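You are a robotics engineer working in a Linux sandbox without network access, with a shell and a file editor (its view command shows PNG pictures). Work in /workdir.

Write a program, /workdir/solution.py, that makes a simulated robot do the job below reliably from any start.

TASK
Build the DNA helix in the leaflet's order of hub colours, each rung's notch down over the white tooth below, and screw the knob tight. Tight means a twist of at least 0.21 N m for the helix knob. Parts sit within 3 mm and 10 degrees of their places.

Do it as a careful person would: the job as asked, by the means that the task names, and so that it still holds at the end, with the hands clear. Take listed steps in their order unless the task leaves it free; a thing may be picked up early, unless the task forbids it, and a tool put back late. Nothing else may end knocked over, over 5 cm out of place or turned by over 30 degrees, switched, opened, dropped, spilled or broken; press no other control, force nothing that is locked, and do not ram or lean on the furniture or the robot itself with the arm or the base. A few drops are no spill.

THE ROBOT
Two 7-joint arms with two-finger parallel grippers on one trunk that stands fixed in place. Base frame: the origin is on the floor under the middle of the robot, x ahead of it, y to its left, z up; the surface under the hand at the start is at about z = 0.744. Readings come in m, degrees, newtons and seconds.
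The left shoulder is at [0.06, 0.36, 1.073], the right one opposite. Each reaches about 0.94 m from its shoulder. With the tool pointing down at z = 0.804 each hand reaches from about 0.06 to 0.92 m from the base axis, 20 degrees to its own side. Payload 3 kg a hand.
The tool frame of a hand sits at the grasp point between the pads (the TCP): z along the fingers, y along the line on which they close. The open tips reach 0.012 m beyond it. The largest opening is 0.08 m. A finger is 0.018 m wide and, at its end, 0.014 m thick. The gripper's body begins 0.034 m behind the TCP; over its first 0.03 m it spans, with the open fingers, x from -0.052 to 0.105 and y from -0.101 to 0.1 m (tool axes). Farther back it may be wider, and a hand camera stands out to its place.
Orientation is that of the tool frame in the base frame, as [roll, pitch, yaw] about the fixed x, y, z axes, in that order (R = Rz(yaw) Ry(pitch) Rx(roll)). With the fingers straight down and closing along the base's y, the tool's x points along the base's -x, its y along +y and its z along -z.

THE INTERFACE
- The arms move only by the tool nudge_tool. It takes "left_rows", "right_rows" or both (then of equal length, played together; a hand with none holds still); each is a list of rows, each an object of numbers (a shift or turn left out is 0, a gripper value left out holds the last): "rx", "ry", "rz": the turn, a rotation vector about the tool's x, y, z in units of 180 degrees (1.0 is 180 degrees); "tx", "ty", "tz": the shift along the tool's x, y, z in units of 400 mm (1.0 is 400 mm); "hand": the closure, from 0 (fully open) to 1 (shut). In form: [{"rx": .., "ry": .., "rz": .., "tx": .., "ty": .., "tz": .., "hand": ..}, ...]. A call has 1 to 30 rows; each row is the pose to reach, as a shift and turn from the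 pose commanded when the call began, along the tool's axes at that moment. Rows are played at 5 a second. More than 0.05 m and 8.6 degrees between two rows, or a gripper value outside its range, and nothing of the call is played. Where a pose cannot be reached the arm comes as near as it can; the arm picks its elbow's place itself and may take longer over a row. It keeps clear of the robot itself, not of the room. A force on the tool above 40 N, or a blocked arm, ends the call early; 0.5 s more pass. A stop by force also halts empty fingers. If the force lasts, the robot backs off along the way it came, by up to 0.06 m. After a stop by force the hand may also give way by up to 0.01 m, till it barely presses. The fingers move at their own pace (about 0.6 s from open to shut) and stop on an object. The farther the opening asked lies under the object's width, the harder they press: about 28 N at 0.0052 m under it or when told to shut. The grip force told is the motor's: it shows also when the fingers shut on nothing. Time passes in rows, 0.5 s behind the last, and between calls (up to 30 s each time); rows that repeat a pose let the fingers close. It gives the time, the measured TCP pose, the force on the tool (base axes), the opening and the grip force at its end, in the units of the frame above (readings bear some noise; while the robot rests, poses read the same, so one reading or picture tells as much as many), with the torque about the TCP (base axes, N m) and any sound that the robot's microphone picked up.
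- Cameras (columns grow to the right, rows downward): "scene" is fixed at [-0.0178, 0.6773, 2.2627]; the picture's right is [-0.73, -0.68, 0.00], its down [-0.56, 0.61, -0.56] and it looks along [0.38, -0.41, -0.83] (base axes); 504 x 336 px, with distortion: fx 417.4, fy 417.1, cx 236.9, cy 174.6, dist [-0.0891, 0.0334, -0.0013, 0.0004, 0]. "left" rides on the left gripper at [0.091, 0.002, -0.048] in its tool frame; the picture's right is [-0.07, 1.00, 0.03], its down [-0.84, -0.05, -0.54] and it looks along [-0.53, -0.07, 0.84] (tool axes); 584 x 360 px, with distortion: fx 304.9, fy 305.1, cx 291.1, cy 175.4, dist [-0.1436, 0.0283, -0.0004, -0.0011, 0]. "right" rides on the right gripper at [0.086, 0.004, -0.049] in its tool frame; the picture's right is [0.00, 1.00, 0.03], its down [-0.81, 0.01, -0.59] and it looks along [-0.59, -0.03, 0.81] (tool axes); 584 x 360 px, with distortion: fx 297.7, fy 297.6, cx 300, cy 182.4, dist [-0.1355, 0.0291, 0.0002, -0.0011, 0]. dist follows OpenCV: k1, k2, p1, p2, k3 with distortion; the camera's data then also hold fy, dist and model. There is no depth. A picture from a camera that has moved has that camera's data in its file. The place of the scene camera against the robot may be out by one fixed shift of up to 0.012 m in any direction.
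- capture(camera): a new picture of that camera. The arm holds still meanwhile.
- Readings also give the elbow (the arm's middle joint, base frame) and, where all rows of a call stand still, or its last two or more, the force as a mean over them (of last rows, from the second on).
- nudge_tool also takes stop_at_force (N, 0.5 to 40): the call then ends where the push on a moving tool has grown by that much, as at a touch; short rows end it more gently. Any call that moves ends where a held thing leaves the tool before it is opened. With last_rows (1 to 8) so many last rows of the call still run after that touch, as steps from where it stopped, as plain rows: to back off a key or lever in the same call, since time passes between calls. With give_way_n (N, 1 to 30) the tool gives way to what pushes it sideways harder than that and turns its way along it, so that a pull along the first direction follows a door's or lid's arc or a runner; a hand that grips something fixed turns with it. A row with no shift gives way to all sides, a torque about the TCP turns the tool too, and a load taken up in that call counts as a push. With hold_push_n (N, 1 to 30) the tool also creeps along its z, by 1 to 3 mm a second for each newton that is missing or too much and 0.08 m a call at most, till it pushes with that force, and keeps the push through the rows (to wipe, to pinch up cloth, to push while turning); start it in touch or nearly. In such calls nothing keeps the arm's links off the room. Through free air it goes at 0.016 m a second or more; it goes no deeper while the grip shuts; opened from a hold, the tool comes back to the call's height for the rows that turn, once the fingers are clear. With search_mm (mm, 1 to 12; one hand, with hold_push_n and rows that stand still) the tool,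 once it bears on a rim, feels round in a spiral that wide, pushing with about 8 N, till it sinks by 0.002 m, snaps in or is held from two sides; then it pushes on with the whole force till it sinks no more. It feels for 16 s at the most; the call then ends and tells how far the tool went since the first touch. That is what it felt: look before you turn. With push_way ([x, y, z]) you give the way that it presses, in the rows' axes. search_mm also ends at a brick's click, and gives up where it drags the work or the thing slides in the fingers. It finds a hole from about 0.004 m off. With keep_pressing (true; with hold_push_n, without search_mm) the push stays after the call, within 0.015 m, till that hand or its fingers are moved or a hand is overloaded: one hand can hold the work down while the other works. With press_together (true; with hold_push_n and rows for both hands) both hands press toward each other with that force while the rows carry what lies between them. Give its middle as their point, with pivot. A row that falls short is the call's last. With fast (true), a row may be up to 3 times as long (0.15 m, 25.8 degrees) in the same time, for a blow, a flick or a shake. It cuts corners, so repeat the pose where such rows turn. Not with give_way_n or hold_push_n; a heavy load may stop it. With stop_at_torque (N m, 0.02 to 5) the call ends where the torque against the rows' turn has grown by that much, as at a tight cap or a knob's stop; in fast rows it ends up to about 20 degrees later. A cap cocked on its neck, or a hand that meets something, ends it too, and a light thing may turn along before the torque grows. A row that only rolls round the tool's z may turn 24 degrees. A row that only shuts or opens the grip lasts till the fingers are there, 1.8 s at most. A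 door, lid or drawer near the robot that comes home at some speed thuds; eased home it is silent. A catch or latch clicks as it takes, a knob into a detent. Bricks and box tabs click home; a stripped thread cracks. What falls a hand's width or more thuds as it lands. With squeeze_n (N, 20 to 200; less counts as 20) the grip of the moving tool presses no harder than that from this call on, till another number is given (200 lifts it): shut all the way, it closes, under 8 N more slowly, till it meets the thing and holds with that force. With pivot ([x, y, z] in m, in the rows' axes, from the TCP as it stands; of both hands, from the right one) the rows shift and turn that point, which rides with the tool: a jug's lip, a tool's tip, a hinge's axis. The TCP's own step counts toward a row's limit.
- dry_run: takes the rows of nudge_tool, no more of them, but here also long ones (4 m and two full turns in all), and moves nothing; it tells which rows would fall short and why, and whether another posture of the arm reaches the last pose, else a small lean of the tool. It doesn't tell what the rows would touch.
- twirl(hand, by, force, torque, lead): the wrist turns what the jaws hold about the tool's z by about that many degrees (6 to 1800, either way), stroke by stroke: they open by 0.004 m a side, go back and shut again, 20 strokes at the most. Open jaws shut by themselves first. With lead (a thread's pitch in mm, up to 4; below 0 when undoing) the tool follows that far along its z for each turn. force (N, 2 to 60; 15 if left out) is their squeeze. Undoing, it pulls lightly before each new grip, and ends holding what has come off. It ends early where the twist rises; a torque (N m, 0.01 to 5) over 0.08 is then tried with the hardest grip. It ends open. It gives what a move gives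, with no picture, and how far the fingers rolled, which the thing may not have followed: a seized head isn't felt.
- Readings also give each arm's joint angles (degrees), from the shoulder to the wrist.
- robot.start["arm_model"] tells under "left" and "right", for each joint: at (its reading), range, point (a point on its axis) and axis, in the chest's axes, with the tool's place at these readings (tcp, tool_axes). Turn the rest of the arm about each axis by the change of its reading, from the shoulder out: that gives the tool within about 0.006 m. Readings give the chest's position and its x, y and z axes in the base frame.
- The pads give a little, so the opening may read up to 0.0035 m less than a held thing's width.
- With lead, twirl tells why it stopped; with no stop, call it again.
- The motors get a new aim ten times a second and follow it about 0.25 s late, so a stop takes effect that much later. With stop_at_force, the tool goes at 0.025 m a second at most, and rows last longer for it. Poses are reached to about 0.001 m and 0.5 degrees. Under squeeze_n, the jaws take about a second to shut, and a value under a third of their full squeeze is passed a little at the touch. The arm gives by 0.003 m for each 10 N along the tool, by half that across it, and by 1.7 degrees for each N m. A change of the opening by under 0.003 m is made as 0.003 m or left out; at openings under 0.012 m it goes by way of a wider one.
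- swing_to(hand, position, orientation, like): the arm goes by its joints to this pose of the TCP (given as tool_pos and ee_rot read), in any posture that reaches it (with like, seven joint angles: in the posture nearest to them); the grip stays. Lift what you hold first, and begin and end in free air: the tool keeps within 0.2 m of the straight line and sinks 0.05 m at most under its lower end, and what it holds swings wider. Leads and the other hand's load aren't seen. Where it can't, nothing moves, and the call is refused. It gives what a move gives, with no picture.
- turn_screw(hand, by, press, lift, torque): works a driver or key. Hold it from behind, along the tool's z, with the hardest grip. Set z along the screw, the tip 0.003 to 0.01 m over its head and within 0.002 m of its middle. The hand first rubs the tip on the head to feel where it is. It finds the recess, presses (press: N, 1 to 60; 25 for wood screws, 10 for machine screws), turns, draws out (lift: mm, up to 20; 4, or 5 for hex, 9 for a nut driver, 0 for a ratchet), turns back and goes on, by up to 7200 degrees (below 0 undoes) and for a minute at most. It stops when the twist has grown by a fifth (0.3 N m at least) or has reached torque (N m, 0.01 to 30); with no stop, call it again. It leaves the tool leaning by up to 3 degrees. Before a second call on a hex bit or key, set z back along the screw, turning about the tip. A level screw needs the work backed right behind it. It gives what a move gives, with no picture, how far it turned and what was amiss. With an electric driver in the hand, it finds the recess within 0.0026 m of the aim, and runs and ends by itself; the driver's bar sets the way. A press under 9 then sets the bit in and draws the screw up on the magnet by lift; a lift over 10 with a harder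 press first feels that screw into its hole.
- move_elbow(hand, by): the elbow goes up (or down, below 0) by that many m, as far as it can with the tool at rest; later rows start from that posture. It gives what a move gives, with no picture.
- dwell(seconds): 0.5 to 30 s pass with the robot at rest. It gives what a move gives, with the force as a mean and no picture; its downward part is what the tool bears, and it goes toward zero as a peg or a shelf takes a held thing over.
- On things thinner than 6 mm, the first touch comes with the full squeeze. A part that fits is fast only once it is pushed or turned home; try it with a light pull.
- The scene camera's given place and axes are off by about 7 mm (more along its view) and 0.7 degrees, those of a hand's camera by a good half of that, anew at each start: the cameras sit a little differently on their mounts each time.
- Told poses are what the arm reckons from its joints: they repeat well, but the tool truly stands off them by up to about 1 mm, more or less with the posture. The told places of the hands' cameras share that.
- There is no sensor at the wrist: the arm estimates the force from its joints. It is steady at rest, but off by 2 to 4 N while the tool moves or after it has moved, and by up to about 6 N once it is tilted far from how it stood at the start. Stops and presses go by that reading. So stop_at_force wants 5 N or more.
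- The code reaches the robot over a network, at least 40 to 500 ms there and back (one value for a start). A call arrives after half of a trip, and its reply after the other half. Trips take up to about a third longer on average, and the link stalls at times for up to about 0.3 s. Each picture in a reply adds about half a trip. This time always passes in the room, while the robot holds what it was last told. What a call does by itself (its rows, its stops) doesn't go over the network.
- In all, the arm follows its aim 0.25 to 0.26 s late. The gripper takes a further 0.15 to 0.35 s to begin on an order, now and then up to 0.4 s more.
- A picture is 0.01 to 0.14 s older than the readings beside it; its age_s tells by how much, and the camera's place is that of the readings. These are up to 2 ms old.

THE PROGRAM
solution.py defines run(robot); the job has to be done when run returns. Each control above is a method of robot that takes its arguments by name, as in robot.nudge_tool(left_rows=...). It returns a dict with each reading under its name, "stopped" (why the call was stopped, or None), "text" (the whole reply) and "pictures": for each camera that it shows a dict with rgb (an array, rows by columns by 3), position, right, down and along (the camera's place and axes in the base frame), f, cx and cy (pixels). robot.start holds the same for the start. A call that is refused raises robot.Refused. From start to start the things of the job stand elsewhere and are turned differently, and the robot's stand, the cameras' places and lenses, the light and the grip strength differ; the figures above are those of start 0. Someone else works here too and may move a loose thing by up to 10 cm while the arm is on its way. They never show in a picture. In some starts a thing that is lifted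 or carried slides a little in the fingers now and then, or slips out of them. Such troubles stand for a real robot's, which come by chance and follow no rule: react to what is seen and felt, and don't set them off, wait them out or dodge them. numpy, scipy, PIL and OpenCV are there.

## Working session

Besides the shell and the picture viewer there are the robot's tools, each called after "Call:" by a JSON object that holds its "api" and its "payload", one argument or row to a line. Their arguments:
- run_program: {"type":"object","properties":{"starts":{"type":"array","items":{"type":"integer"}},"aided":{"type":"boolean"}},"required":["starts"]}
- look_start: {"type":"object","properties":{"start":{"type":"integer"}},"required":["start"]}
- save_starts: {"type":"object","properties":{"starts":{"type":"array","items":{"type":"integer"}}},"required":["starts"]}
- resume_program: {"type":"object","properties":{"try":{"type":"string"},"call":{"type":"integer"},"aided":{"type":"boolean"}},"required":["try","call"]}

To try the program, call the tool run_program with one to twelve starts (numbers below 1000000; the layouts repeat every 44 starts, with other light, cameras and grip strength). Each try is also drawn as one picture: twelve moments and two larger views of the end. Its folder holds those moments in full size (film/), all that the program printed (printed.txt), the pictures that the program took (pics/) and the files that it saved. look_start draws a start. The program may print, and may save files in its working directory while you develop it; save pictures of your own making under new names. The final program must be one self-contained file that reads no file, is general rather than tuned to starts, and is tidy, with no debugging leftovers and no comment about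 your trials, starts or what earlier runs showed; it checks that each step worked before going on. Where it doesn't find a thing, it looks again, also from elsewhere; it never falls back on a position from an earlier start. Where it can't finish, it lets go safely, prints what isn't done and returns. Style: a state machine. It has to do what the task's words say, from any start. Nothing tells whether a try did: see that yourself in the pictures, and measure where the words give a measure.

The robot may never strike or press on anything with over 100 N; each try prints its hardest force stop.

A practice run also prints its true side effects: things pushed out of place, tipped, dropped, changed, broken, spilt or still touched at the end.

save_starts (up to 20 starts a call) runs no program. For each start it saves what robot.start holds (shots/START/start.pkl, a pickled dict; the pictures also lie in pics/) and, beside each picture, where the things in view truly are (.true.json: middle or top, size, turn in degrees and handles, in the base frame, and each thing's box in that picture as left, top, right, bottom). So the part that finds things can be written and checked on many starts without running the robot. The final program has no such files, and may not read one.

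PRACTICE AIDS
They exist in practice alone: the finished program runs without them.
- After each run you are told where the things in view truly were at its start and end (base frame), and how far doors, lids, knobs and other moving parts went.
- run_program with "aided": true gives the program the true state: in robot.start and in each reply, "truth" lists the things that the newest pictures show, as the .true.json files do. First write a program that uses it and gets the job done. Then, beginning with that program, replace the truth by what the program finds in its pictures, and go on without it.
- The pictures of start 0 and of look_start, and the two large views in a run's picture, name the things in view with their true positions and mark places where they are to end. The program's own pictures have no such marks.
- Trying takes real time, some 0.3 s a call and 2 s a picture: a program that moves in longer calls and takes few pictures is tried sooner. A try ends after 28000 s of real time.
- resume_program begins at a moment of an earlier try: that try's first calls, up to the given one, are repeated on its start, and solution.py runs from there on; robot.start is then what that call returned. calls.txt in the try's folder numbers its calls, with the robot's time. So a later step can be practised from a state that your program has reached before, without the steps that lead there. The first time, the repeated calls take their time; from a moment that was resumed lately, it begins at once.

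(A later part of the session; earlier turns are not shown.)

```bash
cd /workdir; awk '{n=substr($1,2)+0} n>=636 && n<=662' runs/050_start5283/log.txt | cut -c1-260; echo ...; awk '{n=substr($1,2)+0} n>=690 && n<=708' runs/050_start5283/log.txt | cut -c1-260; awk '{n=substr($1,2)+0} n>=709 && n<=930' runs/050_start5283/log.txt | grep -v "nudge\|capture\|move_" | cut -c1-200; ls runs/050_start5283/cap_06[3-6]*
```

```text
[636 1259s]     nudge r 9 {'stop_at_force': 6.0} [0.715, 0.0368, 0.9287] [180.0, 26.8, -153.7] F [0.3, -0.8, 1.6] T [0.14, 0.13, 0.26] op 0.0112 J [12, 40, 22, 94, -34, 24, 27]  
[636 1259s] feel_in 11 True [0. 0.]
[637 1263s]     nudge r 11 {'stop_at_force': 8.0} [0.7147, 0.0364, 0.8828] [180.0, 26.8, -153.6] F [0.6, -1.4, 1.4] T [0.1, 0.16, 0.27] op 0.0112 J [14, 44, 19, 93, -36, 20, 30]  
[638 1266s]     nudge r 10 {'stop_at_force': 6.0} [0.7147, 0.0367, 0.8755] [180.0, 26.8, -153.7] F [1.6, -1.6, 1.1] T [0.12, 0.17, 0.28] op 0.0112 J [14, 45, 18, 93, -36, 20, 30]  
[639 1267s]     nudge r 1 {} [0.7147, 0.0367, 0.8756] [180.0, 26.8, -153.7] F [1.8, -1.6, 1.6] T [0.11, 0.17, 0.29] op 0.0263 J [14, 45, 18, 93, -36, 20, 30]  
[640 1268s]     nudge r 1 {} [0.7147, 0.0367, 0.8755] [180.0, 26.8, -153.7] F [1.7, -1.6, 1.3] T [0.12, 0.14, 0.27] op 0.0263 J [14, 45, 18, 93, -36, 20, 30]  
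[641 1271s]     nudge r 8 {} [0.6853, 0.0213, 0.942] [180.0, 26.8, -153.7] F [0.3, 0.5, 0.5] T [0.12, -0.09, 0.0] op 0.0263 J [10, 33, 22, 103, -33, 22, 28]  
[641 1271s] STATE check_rung level 6
[642 1273s]     nudge r 1 {} [0.6852, 0.0215, 0.9419] [180.0, 26.8, -153.7] F [0.5, 0.5, 0.2] T [0.1, -0.1, 0.02] op 0.0801 J [10, 33, 22, 103, -33, 22, 28]  
[643 1274s]     nudge r 1 {} [0.6853, 0.0215, 0.9419] [180.0, 26.8, -153.7] F [0.5, 0.8, 0.4] T [0.1, -0.07, 0.02] op 0.0801 J [10, 33, 22, 103, -33, 22, 28]  
[644 1276s]     nudge r 1 {} [0.6853, 0.0215, 0.9419] [180.0, 26.8, -153.7] F [0.4, 0.6, 0.2] T [0.11, -0.08, 0.01] op 0.0801 J [10, 33, 22, 103, -33, 22, 28]  
[645 1276s]   capture right 114
[645 1276s] threaded green 1 0.71 163 (array([-0. ,  0.2, -0.5]), array([-0.6,  0.5, -0.1])) true [0.747, 0.053, 0.868] yaw -154.0 tilt 0 z [0.858, 0.877] goal yaw -153.8
[645 1276s] STATE fetch level 7
[646 1281s]     nudge r 12 {} [0.8194, -0.0743, 0.9035] [180.0, 5.0, -160.4] F [0.3, -1.9, 0.1] T [0.32, -0.04, 0.14] op 0.0801 J [10, 63, 21, 48, -21, 67, 8]  
[647 1282s]     nudge r 1 {} [0.8194, -0.0742, 0.903] [180.0, 5.0, -160.3] F [0.6, -2.3, 0.6] T [0.36, -0.01, 0.16] op 0.0801 J [10, 63, 21, 48, -21, 67, 8]  
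[648 1282s]   capture right 115
[648 1282s] close blue [ 0.8603 -0.0725  0.7468] -83.2 0 0 true [0.86, -0.072, 0.756] yaw -84.0 tilt 0 z [0.746, 0.765]
[649 1286s]     nudge l 11 {} [0.3809, 0.4483, 1.0738] [179.9, -0.1, -179.8] F [-1.5, 3.1, 1.3] T [-0.45, -0.15, 0.08] op 0.0798 J [7, -42, -21, 154, -15, 67, -2]  
[650 1289s]     nudge r 1 {} [0.8193, -0.0743, 0.9033] [180.0, 5.0, -160.3] F [-0.2, -2.2, -0.8] T [0.27, -0.12, 0.15] op 0.0242 J [10, 63, 21, 48, -21, 67, 8]  
[651 1290s]     nudge r 1 {} [0.8193, -0.0742, 0.9033] [180.0, 5.0, -160.3] F [-0.4, -2.0, -1.0] T [0.26, -0.11, 0.14] op 0.0242 J [10, 63, 21, 48, -21, 67, 8]  
[652 1292s]     nudge r 8 {} [0.846, -0.1264, 0.8117] [179.9, 14.0, -173.3] F [0.2, -0.5, 1.3] T [0.09, -0.11, 0.12] op 0.0242 J [6, 66, 18, 59, -25, 45, 21]  
[653 1294s]     nudge r 1 {} [0.8458, -0.1262, 0.8117] [179.9, 14.0, -173.3] F [0.8, -1.0, 1.1] T [0.13, -0.04, 0.12] op 0.0242 J [6, 66, 18, 59, -25, 45, 21]  
[654 1294s]   capture right 116
[654 1294s] fit still_there d [ 0.1 -0.7  0. ] [ 0.   0.  -0.5] sup 0.77 341 | at [ 0.8596 -0.0726  0.7468] -83.7 true [0.86, -0.072, 0.756] yaw -84.0 tilt 0 z [0.746, 0.765]
[655 1296s]     nudge r 3 {} [0.8459, -0.1267, 0.7878] [179.9, 14.0, -173.3] F [0.9, -2.0, 0.8] T [0.31, 0.05, 0.24] op 0.0242 J [7, 69, 17, 57, -25, 43, 21]  
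[656 1299s]     nudge r 10 {'stop_at_force': 8.0} [0.8462, -0.1266, 0.7621] [179.9, 14.0, -173.3] F [1.5, -2.3, 1.5] T [0.23, 0.02, 0.26] op 0.0242 J [8, 72, 17, 54, -25, 42, 21]  
[657 1301s]     nudge r 1 {} [0.8473, -0.1265, 0.7645] [179.9, 14.3, -173.3] F [1.0, -0.6, 4.2] T [0.3, -0.07, 0.09] op 0.006 J [8, 72, 17, 54, -25, 42, 21] STOP stopped in row 1 (right hand): the force on the tool passed its limit at 40 N (the reading 
[658 1302s]     nudge r 1 {} [0.8476, -0.1263, 0.7644] [179.8, 14.5, -173.3] F [-0.1, -1.5, 4.7] T [0.31, -0.1, 0.07] op 0.0 J [8, 72, 17, 54, -25, 42, 21]  
[658 1302s] LOST blue rung 0.0
[659 1304s]     nudge r 1 {} [0.8466, -0.1268, 0.7622] [-180.0, 14.0, -173.2] F [0.3, -0.4, 1.3] T [0.17, 0.05, 0.07] op 0.0239 J [8, 72, 16, 54, -25, 43, 21]  
[660 1305s]     nudge r 1 {} [0.8467, -0.1268, 0.7624] [-180.0, 14.0, -173.2] F [0.4, -0.3, 1.3] T [0.16, 0.03, 0.08] op 0.0239 J [8, 72, 16, 54, -25, 43, 21]  
[661 1308s]     nudge r 6 {} [0.8472, -0.1263, 0.8124] [-180.0, 14.0, -173.2] F [0.3, -1.1, -1.3] T [0.14, 0.01, 0.15] op 0.0239 J [7, 66, 17, 58, -24, 45, 21]  
[661 1308s] pick False right w 0.008 tilt 14.0 op 0.024 cost 3.83 true [0.871, -0.065, 0.756] yaw -88.0 tilt 0 z [0.746, 0.765]
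[661 1308s] PRINT FETCH: the blue rung did not come into the hand
[661 1308s] STATE recover level 7
[662 1309s]     nudge l 2 {'stop_at_force': 8.0} [0.3811, 0.4482, 1.0738] [179.9, -0.2, -179.8] F [-0.6, 3.1, 0.9] T [-0.42, 0.07, -0.15] op 0.0798 J [7, -42, -21, 154, -15, 67, -2]  
...
[690 1368s]     nudge l 11 {} [0.3796, 0.4501, 1.0722] [-179.8, -0.2, 179.8] F [-0.3, 2.8, 0.6] T [-0.36, -0.11, -0.09] op 0.0798 J [7, -42, -20, 154, -15, 67, -3]  
[691 1371s]     nudge r 11 {} [0.77, -0.004, 0.9649] [180.0, 12.1, 154.8] F [1.8, -1.7, 1.4] T [0.18, 0.14, 0.29] op 0.0798 J [46, 53, -30, 62, 15, 63, 47]  
[692 1372s]     move_ r 0 {'hand': 'right', 'by': 0.3} [0.7706, -0.0034, 0.9657] [180.0, 12.1, 154.9] F [0.2, -0.9, -0.5] T [0.29, -0.04, 0.21] op 0.0798 J [41, 51, -20, 62, 7, 62, 51]  
[692 1372s]      TEXT stops so far: 1, the hardest at 40 N
[693 1374s]     nudge r 1 {} [0.7705, -0.0034, 0.9654] [180.0, 12.1, 154.9] F [0.9, -1.3, 0.1] T [0.37, 0.03, 0.15] op 0.0798 J [41, 51, -20, 62, 7, 62, 51]  
[694 1374s]   capture right 124
[694 1374s] lies 4 0.76 [ 0.8714 -0.0652  0.7542] -88 -0.4 1.2 letters 1.52
[694 1374s] close blue [ 0.8714 -0.0652  0.7468] -87.9 0 0 true [0.871, -0.065, 0.756] yaw -88.0 tilt 0 z [0.746, 0.765]
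[695 1378s]     nudge r 1 {} [0.7705, -0.0034, 0.9654] [180.0, 12.1, 154.9] F [0.7, -1.2, 0.2] T [0.34, 0.03, 0.13] op 0.0244 J [41, 51, -20, 62, 7, 62, 51]  
[696 1379s]     nudge r 1 {} [0.7705, -0.0034, 0.9654] [180.0, 12.1, 154.9] F [0.5, -1.1, 0.1] T [0.34, -0.01, 0.15] op 0.0244 J [41, 51, -20, 62, 7, 62, 51]  
[697 1383s]     nudge r 12 {} [0.8524, -0.1185, 0.8121] [179.6, 14.2, -178.0] F [0.2, -1.7, 0.5] T [0.25, 0.08, 0.14] op 0.0244 J [24, 67, -11, 55, 8, 45, 13]  
[698 1384s]     nudge r 1 {} [0.8523, -0.1184, 0.8121] [179.6, 14.2, -178.0] F [0.3, -1.5, 0.4] T [0.23, 0.1, 0.14] op 0.0244 J [24, 67, -11, 55, 8, 45, 13]  
[699 1384s]   capture right 125
[699 1384s] fit still_there d [-0.2 -0.5  0. ] [ 0.   0.  -0.1] sup 0.76 337 | at [ 0.8709 -0.065   0.7468] -88.0 true [0.871, -0.065, 0.756] yaw -88.0 tilt 0 z [0.746, 0.765]
[700 1386s]     nudge r 3 {} [0.8522, -0.1188, 0.7883] [179.6, 14.2, -178.0] F [0.0, -2.3, 1.1] T [0.22, -0.1, 0.26] op 0.0244 J [23, 70, -10, 53, 8, 44, 13]  
[701 1388s]     nudge r 2 {} [0.8522, -0.1186, 0.7886] [179.6, 14.2, -178.0] F [0.0, -2.3, 1.1] T [0.25, -0.08, 0.28] op 0.0244 J [23, 70, -10, 53, 8, 44, 13]  
[702 1389s]     nudge r 2 {} [0.853, -0.1177, 0.7875] [-179.7, 14.0, -177.8] F [0.0, -1.6, 1.7] T [0.12, -0.08, 0.26] op 0.0244 J [23, 71, -11, 51, 8, 45, 14]  
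[703 1392s]     nudge r 10 {'stop_at_force': 8.0} [0.8531, -0.1182, 0.762] [-179.7, 14.0, -177.8] F [0.8, -2.5, 1.3] T [0.17, 0.0, 0.14] op 0.0244 J [23, 75, -11, 48, 8, 45, 14]  
[704 1394s]     nudge r 1 {} [0.8542, -0.1178, 0.765] [-179.8, 14.5, -177.8] F [0.4, -2.3, 4.9] T [0.18, 0.05, 0.1] op 0.006 J [23, 75, -11, 48, 8, 44, 14] STOP stopped in row 1 (right hand): the force on the tool passed its limit at 40 N (the reading 
[705 1395s]     nudge r 1 {} [0.8539, -0.1178, 0.765] [-179.5, 14.2, -177.7] F [1.9, -2.3, 4.5] T [0.23, 0.1, 0.14] op 0.0 J [23, 75, -11, 47, 8, 45, 14]  
[706 1397s]     nudge r 1 {} [0.8537, -0.1178, 0.7621] [-179.7, 14.2, -177.7] F [0.6, -1.2, 1.3] T [0.1, -0.03, -0.01] op 0.0239 J [23, 75, -11, 47, 8, 44, 14]  
[707 1398s]     nudge r 1 {} [0.8538, -0.1177, 0.7625] [-179.7, 14.2, -177.7] F [0.6, -1.3, 1.3] T [0.14, -0.05, 0.0] op 0.0239 J [23, 75, -11, 47, 8, 44, 14]  
[708 1401s]     nudge r 6 {} [0.8538, -0.1173, 0.8128] [-179.7, 14.2, -177.7] F [-0.2, -2.8, -0.4] T [0.24, -0.02, 0.11] op 0.0239 J [24, 68, -11, 53, 7, 46, 14]  
[708 1401s] pick False right w 0.008 tilt 14.0 op 0.024 cost 3.83 true [0.87, -0.072, 0.756] yaw -81.0 tilt 0 z [0.746, 0.765]
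[708 1401s] PRINT FETCH: the blue rung did not come into the hand
[708 1401s] STATE recover level 7
[712 1415s] STATE survey level 7
[726 1435s] stock True 3 rungs 2 trays; stand [0.7463 0.0527 0.7428] knob [ 0.89   -0.1998  0.7468] true [0.889, -0.2, 0.757] yaw -85.0 tilt 0 z [0.746, 0.767]
[726 1435s] STATE fetch level 7
[739 1463s] lies 4 0.77 [ 0.8704 -0.0727  0.7538] -81 -0.5 1.3 letters 2.34
[739 1463s] close blue [ 0.8704 -0.0727  0.7468] -80.7 0 0 true [0.87, -0.072, 0.756] yaw -81.0 tilt 0 z [0.746, 0.765]
[744 1472s] fit still_there d [-0.2 -0.7  0. ] [0.  0.  0.1] sup 0.79 341 | at [ 0.8697 -0.0726  0.7468] -80.6 true [0.87, -0.072, 0.756] yaw -81.0 tilt 0 z [0.746, 0.765]
[751 1486s] pick False right w 0.008 tilt 14.0 op 0.024 cost 3.83 true [0.87, -0.07, 0.756] yaw -71.0 tilt 0 z [0.746, 0.765]
[751 1486s] PRINT FETCH: the blue rung did not come into the hand
[751 1486s] STATE recover level 7
[755 1500s] STATE survey level 7
[769 1520s] stock True 3 rungs 2 trays; stand [0.7463 0.0527 0.7428] knob [ 0.8902 -0.1999  0.7468] true [0.889, -0.2, 0.757] yaw -85.0 tilt 0 z [0.746, 0.767]
[769 1520s] STATE fetch level 7
[782 1549s] lies 4 0.76 [ 0.8698 -0.0705  0.7543] -72 -1.1 0.5 letters 2.19
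[782 1549s] close blue [ 0.8698 -0.0705  0.7468] -71.9 0 0 true [0.87, -0.07, 0.756] yaw -71.0 tilt 0 z [0.746, 0.765]
[788 1565s] fit still_there d [0.2 0.4 0. ] [0.  0.  1.3] sup 0.61 397 | at [ 0.8702 -0.0706  0.7468] -70.6 true [0.87, -0.07, 0.756] yaw -71.0 tilt 0 z [0.746, 0.765]
[795 1578s] pick False right w 0.008 tilt -15.0 op 0.024 cost 3.95 true [0.868, -0.08, 0.756] yaw -58.0 tilt 0 z [0.746, 0.765]
[795 1578s] PRINT FETCH: the blue rung did not come into the hand
[795 1578s] STATE recover level 7
[799 1596s] STATE survey level 7
[813 1615s] stock True 3 rungs 2 trays; stand [0.7463 0.0527 0.7428] knob [ 0.8902 -0.1996  0.7468] true [0.889, -0.2, 0.757] yaw -85.0 tilt 0 z [0.746, 0.767]
[813 1615s] STATE fetch level 7
[818 1630s]      TEXT stops so far: 2, the hardest at 40 N
[827 1645s] lies 4 0.76 [ 0.8684 -0.0799  0.7539] -59 -1.5 1.9 letters 2.55
[827 1645s] close blue [ 0.8684 -0.0799  0.7468] -58.9 0 0 true [0.868, -0.08, 0.756] yaw -58.0 tilt 0 z [0.746, 0.765]
[834 1666s] PRINT FETCH: the blue rung could not be gripped where it lay
[834 1666s] STATE recover level 7
[838 1680s] STATE survey level 7
[852 1700s] stock True 3 rungs 2 trays; stand [0.7463 0.0527 0.7428] knob [ 0.8902 -0.1999  0.7468] true [0.889, -0.2, 0.757] yaw -85.0 tilt 0 z [0.746, 0.767]
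[852 1700s] STATE fetch level 7
[865 1729s] lies 4 0.78 [ 0.8387 -0.0859  0.7537] -59 -1.3 0.8 letters 3.15
[865 1729s] close blue [ 0.8387 -0.0859  0.7468] -59.2 0 0 true [0.838, -0.086, 0.756] yaw -58.0 tilt 0 z [0.746, 0.765]
[872 1749s] PRINT FETCH: the blue rung could not be gripped where it lay
[872 1749s] STATE recover level 7
[875 1762s] STATE survey level 7
[889 1783s] stock True 3 rungs 2 trays; stand [0.7463 0.0527 0.7428] knob [ 0.8901 -0.1998  0.7468] true [0.889, -0.2, 0.757] yaw -85.0 tilt 0 z [0.746, 0.767]
[889 1783s] STATE fetch level 7
[901 1812s]      TEXT stops so far: 2, the hardest at 40 N
[903 1813s] lies 4 0.77 [ 0.8091 -0.0919  0.7544] -59 -1.6 -0.1 letters 2.84
[903 1813s] close blue [ 0.8091 -0.0919  0.7468] -59.3 0 0 true [0.809, -0.092, 0.756] yaw -58.0 tilt 0 z [0.746, 0.765]
[908 1826s] fit still_there d [0.5 0.1 0. ] [0.  0.  1.2] sup 0.79 437 | at [ 0.8095 -0.0924  0.7468] -58.2 true [0.809, -0.092, 0.756] yaw -58.0 tilt 0 z [0.746, 0.765]
[913 1837s] pick True right w 0.0114 tilt 0.0 op 0.028 cost 0.0 true [0.809, -0.091, 0.806] yaw -60.0 tilt 0 z [0.796, 0.816]
[919 1854s] STATE fetch level 7
[921 1861s]      TEXT stops so far: 2, the hardest at 40 N
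[926 1872s]      TEXT stops so far: 2, the hardest at 40 N
runs/050_start5283/cap_0633_thread_left.pkl
runs/050_start5283/cap_0645_check_rung_right.pkl
runs/050_start5283/cap_0648_fetch_right.pkl
runs/050_start5283/cap_0654_fetch_right.pkl
runs/050_start5283/cap_0668_survey_left.pkl
```

```bash
cd /workdir; ls runs/050_start34/film; cat tmp/win.py; cat tmp/firstlast.py
```

```text
00_0s.png
01_52s.png
02_135s.png
03_218s.png
04_350s.png
05_541s.png
06_823s.png
07_1011s.png
08_1243s.png
09_1531s.png
10_1984s.png
11_2355s.png
import sys,glob,json
from PIL import Image, ImageDraw
d,t0,t1,out=sys.argv[1],float(sys.argv[2]),float(sys.argv[3]),sys.argv[4]
caps=[l.split() for l in open(d+'/calls.txt') if 'capture' in l]
fs=sorted([f for f in glob.glob(d+'/pics/*.png') if not f.split('/')[-1].startswith('000')],key=lambda f:int(f.split('/')[-1].split('_')[0]))
print(len(caps),len(fs))
sel=[(c,f) for c,f in zip(caps,fs) if t0<=float(c[1])<=t1]
W,H=467,288;n=4
m=Image.new('RGB',(W*n,H*((len(sel)+n-1)//n)))
for i,(c,f) in enumerate(sel):
    im=Image.open(f).convert('RGB').rotate(180).resize((W,H))
    j=json.load(open(f[:-4]+'.json'))
    ImageDraw.Draw(im).text((4,4),f"call {c[0]} {c[1]}s {f.split('/')[-1]}",fill=(255,0,255))
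    print(c[0],c[1],f.split('/')[-1],j['position'],j['along'])
    m.paste(im,((i%n)*W,(i//n)*H))
m.save(out)
import sys,glob,numpy as np
from PIL import Image, ImageDraw
ds=sorted(glob.glob(f'runs/{sys.argv[1]}_start*'))
W,H=504,336;n=4
m=Image.new('RGB',(W*n,H*((len(ds)+n-1)//n)))
for i,d in enumerate(ds):
    fs=sorted(glob.glob(d+'/film/*.png'))
    a,b=(np.asarray(Image.open(f).convert('RGB').resize((W,H))).astype(float) for f in (fs[0],fs[-1]))
    im=Image.fromarray(((a+b)/2*1.2).clip(0,255).astype('uint8'))
    ImageDraw.Draw(im).text((4,4),d.split('start')[1],fill=(255,0,255))
    m.paste(im,((i%n)*W,(i//n)*H))
m.save('tmp/firstlast.png')
```

```bash
cd /workdir; grep -h " pick " runs/0[3-5]*/log.txt | awk '{print $7,$9,$11,$13,$4}' | sort | uniq -c | awk '{k=$2" "$3" "$4" "$5; if($6=="True") t[k]+=$1; else f[k]+=$1; a[k]=1} END{for(k in a) print k, "ok", t[k]+0, "fail", f[k]+0}' | sort -k1,1n -k4,4n
```

```text
0.008 -127.38091104382875 0.024 0.0 ok 1 fail 0
0.008 -139.43515331734557 0.024 0.0 ok 1 fail 0
0.008 -140.60407019824618 0.024 0.0 ok 1 fail 0
0.008 -140.80870244266083 0.024 0.0 ok 1 fail 0
0.008 -145.16695565626662 0.024 0.0 ok 1 fail 0
0.008 -145.59025970910778 0.024 0.0 ok 1 fail 0
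0.008 -147.04058388044666 0.024 0.0 ok 1 fail 0
0.008 -147.81324244995483 0.024 0.0 ok 1 fail 0
0.008 -150.07327475731665 0.024 0.0 ok 1 fail 0
0.008 -150.19601481256007 0.024 0.0 ok 1 fail 0
0.008 -151.44559072086497 0.024 0.0 ok 1 fail 0
0.008 -151.72900125294706 0.024 0.0 ok 1 fail 0
0.008 -159.70196304504725 0.024 0.0 ok 1 fail 0
0.008 -55.885460770751365 0.024 0.0 ok 1 fail 0
0.008 -74.25360475210834 0.024 0.0 ok 1 fail 0
0.008 120.67190931598827 0.024 0.0 ok 1 fail 0
0.008 17.246571855269508 0.024 0.0 ok 0 fail 1
0.008 196.4405048258373 0.024 0.0 ok 0 fail 1
0.008 196.69608922429052 0.024 0.0 ok 0 fail 1
0.008 196.76340774305572 0.024 0.0 ok 0 fail 1
0.008 21.204706012501248 0.024 0.0 ok 1 fail 0
0.008 42.646600355396544 0.024 0.0 ok 1 fail 0
0.008 55.29463324746712 0.024 0.0 ok 0 fail 1
0.008 0.0 0.024 1.0 ok 13 fail 1
0.008 8.0 0.024 1.13 ok 3 fail 0
0.008 14.0 0.024 1.23 ok 1 fail 0
0.008 20.0 0.024 1.33 ok 1 fail 0
0.008 0.0 0.018 1.4 ok 1 fail 0
0.008 0.0 0.024 2.2 ok 6 fail 0
0.008 0.0 0.018 2.6 ok 1 fail 0
0.008 8.0 0.024 3.13 ok 3 fail 0
0.008 14.0 0.024 3.83 ok 0 fail 6
0.008 -15.0 0.024 3.95 ok 0 fail 2
0.0114 0.0 0.028 0.0 ok 343 fail 10
0.0114 27.0 0.026 0.0 ok 587 fail 9
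0.0114 8.0 0.028 0.13 ok 12 fail 0
0.0114 14.0 0.028 0.23 ok 1 fail 0
0.0114 -15.0 0.028 0.25 ok 0 fail 3
0.0114 0.0 0.021 0.3 ok 25 fail 0
0.0114 0.0 0.018 0.7 ok 15 fail 0
0.0114 20.0 0.018 1.03 ok 0 fail 1
0.031 -80.0 0.045 0.0 ok 1 fail 0
0.031 0.0 0.05 0.0 ok 73 fail 1
0.031 127.0 0.045 0.0 ok 1 fail 0
0.031 37.0 0.045 0.0 ok 1 fail 0
0.031 8.0 0.05 0.27 ok 7 fail 0
0.031 14.0 0.05 0.47 ok 1 fail 0
0.031 0.0 0.041 0.5 ok 1 fail 0
0.031 20.0 0.05 0.67 ok 6 fail 0
0.031 27.0 0.05 0.9 ok 1 fail 0
0.031 0.0 0.05 1.0 ok 5 fail 1
0.031 0.0 0.042 2.0 ok 1 fail 0
0.031 14.0 0.042 2.23 ok 2 fail 0
0.031 27.0 0.042 2.45 ok 1 fail 0
0.031 20.0 0.05 3.67 ok 6 fail 0
```

View /workdir/runs/050_start34/film/11_2355s.png

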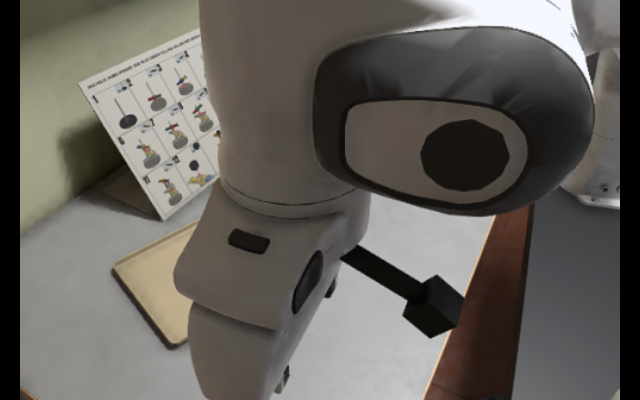

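```bash
cd /workdir; grep " pick False" runs/0[3-5]*/log.txt | grep "tilt -15.0\|tilt 14.0\|tilt 20.0" | cut -c1-200; grep "stock" runs/050_start34/log.txt | tail -45 | cut -c1-200
```

```text
runs/034_start30/log.txt:[378 757s] pick False left w 0.0114 tilt -15.0 op 0.028 cost 0.25 true [0.817, 0.089, 0.756] yaw 58.0 tilt 0 z [0.746, 0.765]
runs/034_start30/log.txt:[647 1366s] pick False left w 0.0114 tilt -15.0 op 0.028 cost 0.25 true [0.817, 0.089, 0.756] yaw 58.0 tilt 0 z [0.746, 0.765]
runs/034_start30/log.txt:[799 1681s] pick False left w 0.0114 tilt -15.0 op 0.028 cost 0.25 true [0.817, 0.089, 0.756] yaw 58.0 tilt 0 z [0.746, 0.765]
runs/039_start180/log.txt:[681 1070s] pick False right w 0.008 tilt 14.0 op 0.024 cost 3.83 true [0.873, -0.196, 0.763] yaw 130.0 tilt 0 z [0.753, 0.772]
runs/042_start4403/log.txt:[826 1408s] pick False right w 0.008 tilt -15.0 op 0.024 cost 3.95 true [0.858, -0.082, 0.756] yaw -69.0 tilt 0 z [0.746, 0.765]
runs/042_start4403/log.txt:[885 1499s] pick False right w 0.008 tilt 14.0 op 0.024 cost 3.83 true [0.858, -0.083, 0.756] yaw -60.0 tilt 0 z [0.746, 0.765]
runs/042_start4403/log.txt:[940 1583s] pick False right w 0.008 tilt 14.0 op 0.024 cost 3.83 true [0.858, -0.082, 0.756] yaw -56.0 tilt 0 z [0.746, 0.765]
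runs/050_start24/log.txt:[549 944s] pick False left w 0.0114 tilt 20.0 op 0.018 cost 1.03 true [0.898, 0.091, 0.753] yaw 156.0 tilt 0 z [0.744, 0.763]
runs/050_start5283/log.txt:[661 1308s] pick False right w 0.008 tilt 14.0 op 0.024 cost 3.83 true [0.871, -0.065, 0.756] yaw -88.0 tilt 0 z [0.746, 0.765]
runs/050_start5283/log.txt:[708 1401s] pick False right w 0.008 tilt 14.0 op 0.024 cost 3.83 true [0.87, -0.072, 0.756] yaw -81.0 tilt 0 z [0.746, 0.765]
runs/050_start5283/log.txt:[751 1486s] pick False right w 0.008 tilt 14.0 op 0.024 cost 3.83 true [0.87, -0.07, 0.756] yaw -71.0 tilt 0 z [0.746, 0.765]
runs/050_start5283/log.txt:[795 1578s] pick False right w 0.008 tilt -15.0 op 0.024 cost 3.95 true [0.868, -0.08, 0.756] yaw -58.0 tilt 0 z [0.746, 0.765]
[14 10s] stock True 10 rungs 2 trays; stand [ 0.5911 -0.0665  0.744 ] knob [ 0.7299 -0.453   0.748 ] true [0.73, -0.457, 0.748] yaw -176.0 tilt 0 z [0.738, 0.759]
[81 111s] stock True 10 rungs 2 trays; stand [ 0.5911 -0.0665  0.7339] knob [ 0.731  -0.4573  0.7379] true [0.73, -0.457, 0.748] yaw -176.0 tilt 0 z [0.738, 0.759]
[100 136s] stock True 10 rungs 2 trays; stand [ 0.5911 -0.0665  0.7339] knob [ 0.7309 -0.4573  0.7379] true [0.73, -0.457, 0.748] yaw -176.0 tilt 0 z [0.738, 0.759]
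[692 1093s] stock True 2 rungs 2 trays; stand [ 0.5899 -0.0682  0.7339] knob [ 0.7307 -0.4572  0.7379] true [0.73, -0.457, 0.748] yaw -176.0 tilt 0 z [0.738, 0.759]
[862 1345s] stock True 0 rungs 2 trays; stand [ 0.5899 -0.0682  0.7339] knob [0.9233 0.1115 0.7339] true None
[887 1380s] stock True 0 rungs 2 trays; stand [ 0.5899 -0.0682  0.7339] knob [ 0.6624 -0.0755  0.7339] true None
[909 1413s] stock True 0 rungs 2 trays; stand [ 0.5899 -0.0682  0.7339] knob [0.9026 0.1108 0.7339] true None
[939 1456s] stock True 0 rungs 2 trays; stand [ 0.5899 -0.0682  0.7339] knob [0.9514 0.113  0.7339] true None
[964 1490s] stock True 0 rungs 2 trays; stand [ 0.5899 -0.0682  0.7339] knob [ 0.7694 -0.2695  0.7339] true None
[993 1534s] stock False 0 rungs 2 trays; stand [ 0.5899 -0.0682  0.7339] knob [0.9228 0.1115 0.7339] true None
[1006 1549s] stock False 0 rungs 2 trays; stand [ 0.5899 -0.0682  0.7339] knob [0.9226 0.1117 0.7339] true [0.318, -0.414, 0.744] yaw 166.0 tilt 180 z [0.734, 0.755]
[1018 1565s] stock False 0 rungs 2 trays; stand [ 0.5899 -0.0682  0.7339] knob [0.9236 0.1129 0.7339] true None
[1043 1605s] stock False 0 rungs 2 trays; stand [ 0.5899 -0.0682  0.7339] knob [ 0.6592 -0.0756  0.7339] true None
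[1056 1620s] stock False 0 rungs 2 trays; stand [ 0.5899 -0.0682  0.7339] knob [ 0.7705 -0.269   0.7339] true [0.318, -0.414, 0.744] yaw 166.0 tilt 180 z [0.734, 0.755]
[1068 1635s] stock False 0 rungs 2 trays; stand [ 0.5899 -0.0682  0.7339] knob [ 0.7698 -0.2687  0.7339] true None
[1097 1684s] stock False 0 rungs 2 trays; stand [ 0.5899 -0.0682  0.7339] knob [0.9174 0.1113 0.7339] true None
[1110 1699s] stock False 0 rungs 2 trays; stand [ 0.5899 -0.0682  0.7339] knob [ 0.7704 -0.2667  0.7339] true [0.318, -0.414, 0.744] yaw 166.0 tilt 180 z [0.734, 0.755]
[1122 1715s] stock False 0 rungs 2 trays; stand [ 0.5899 -0.0682  0.7339] knob [ 0.7701 -0.2668  0.7339] true None
[1151 1765s] stock False 0 rungs 2 trays; stand [ 0.5899 -0.0682  0.7339] knob [ 0.6589 -0.0743  0.7339] true None
[1164 1780s] stock False 0 rungs 2 trays; stand [ 0.5899 -0.0682  0.7339] knob [ 0.6593 -0.0748  0.7339] true [0.318, -0.414, 0.744] yaw 166.0 tilt 180 z [0.734, 0.755]
[1176 1796s] stock False 0 rungs 2 trays; stand [ 0.5899 -0.0682  0.7339] knob [0.9126 0.1119 0.7339] true None
[1201 1838s] stock False 0 rungs 2 trays; stand [ 0.5899 -0.0682  0.7339] knob [ 0.6598 -0.0763  0.7339] true None
[1215 1854s] stock False 0 rungs 2 trays; stand [ 0.5899 -0.0682  0.7339] knob [0.9531 0.1109 0.7339] true [0.318, -0.414, 0.744] yaw 166.0 tilt 180 z [0.734, 0.755]
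[1227 1871s] stock False 0 rungs 2 trays; stand [ 0.5899 -0.0682  0.7339] knob None true None
[1256 1915s] stock False 0 rungs 2 trays; stand [ 0.5899 -0.0682  0.7339] knob [0.9018 0.1114 0.7339] true None
[1270 1932s] stock False 0 rungs 2 trays; stand [ 0.5899 -0.0682  0.7339] knob [0.9253 0.111  0.7339] true [0.318, -0.414, 0.744] yaw 166.0 tilt 180 z [0.734, 0.755]
[1282 1948s] stock False 0 rungs 2 trays; stand [ 0.5899 -0.0682  0.7339] knob [0.9136 0.112  0.7339] true None
[1307 1990s] stock False 0 rungs 2 trays; stand [ 0.5899 -0.0682  0.7339] knob [ 0.7696 -0.2683  0.7339] true None
[1320 2005s] stock False 0 rungs 2 trays; stand [ 0.5899 -0.0682  0.7339] knob [ 0.77   -0.2683  0.7339] true [0.318, -0.414, 0.744] yaw 166.0 tilt 180 z [0.734, 0.755]
[1332 2021s] stock False 0 rungs 2 trays; stand [ 0.5899 -0.0682  0.7339] knob [0.9166 0.1125 0.7339] true None
[1357 2063s] stock False 0 rungs 2 trays; stand [ 0.5899 -0.0682  0.7339] knob [0.9208 0.1116 0.7339] true None
[1371 2079s] stock False 0 rungs 2 trays; stand [ 0.5899 -0.0682  0.7339] knob [0.9209 0.1117 0.7339] true [0.318, -0.414, 0.744] yaw 166.0 tilt 180 z [0.734, 0.755]
[1383 2096s] stock False 0 rungs 2 trays; stand [ 0.5899 -0.0682  0.7339] knob [0.9123 0.1121 0.7339] true None
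[1408 2139s] stock False 0 rungs 2 trays; stand [ 0.5899 -0.0682  0.7339] knob [ 0.6603 -0.0747  0.7339] true None
[1421 2154s] stock False 0 rungs 2 trays; stand [ 0.5899 -0.0682  0.7339] knob [0.9152 0.1117 0.7339] true [0.318, -0.414, 0.744] yaw 166.0 tilt 180 z [0.734, 0.755]
[1433 2170s] stock False 0 rungs 2 trays; stand [ 0.5899 -0.0682  0.7339] knob [0.9169 0.1123 0.7339] true None
[1459 2211s] stock False 0 rungs 2 trays; stand [ 0.5899 -0.0682  0.7339] knob None true None
[1472 2227s] stock False 0 rungs 2 trays; stand [ 0.5899 -0.0682  0.7339] knob [ 0.7696 -0.2705  0.7339] true [0.318, -0.414, 0.744] yaw 166.0 tilt 180 z [0.734, 0.755]
[1484 2242s] stock False 0 rungs 2 trays; stand [ 0.5899 -0.0682  0.7339] knob [ 0.7694 -0.2707  0.7339] true None
[1513 2292s] stock False 0 rungs 2 trays; stand [ 0.5899 -0.0682  0.7339] knob [ 0.7692 -0.2629  0.7339] true None
[1526 2307s] stock False 0 rungs 2 trays; stand [ 0.5899 -0.0682  0.7339] knob [0.9324 0.1108 0.7339] true [0.318, -0.414, 0.744] yaw 166.0 tilt 180 z [0.734, 0.755]
[1538 2323s] stock False 0 rungs 2 trays; stand [ 0.5899 -0.0682  0.7339] knob None true None
```

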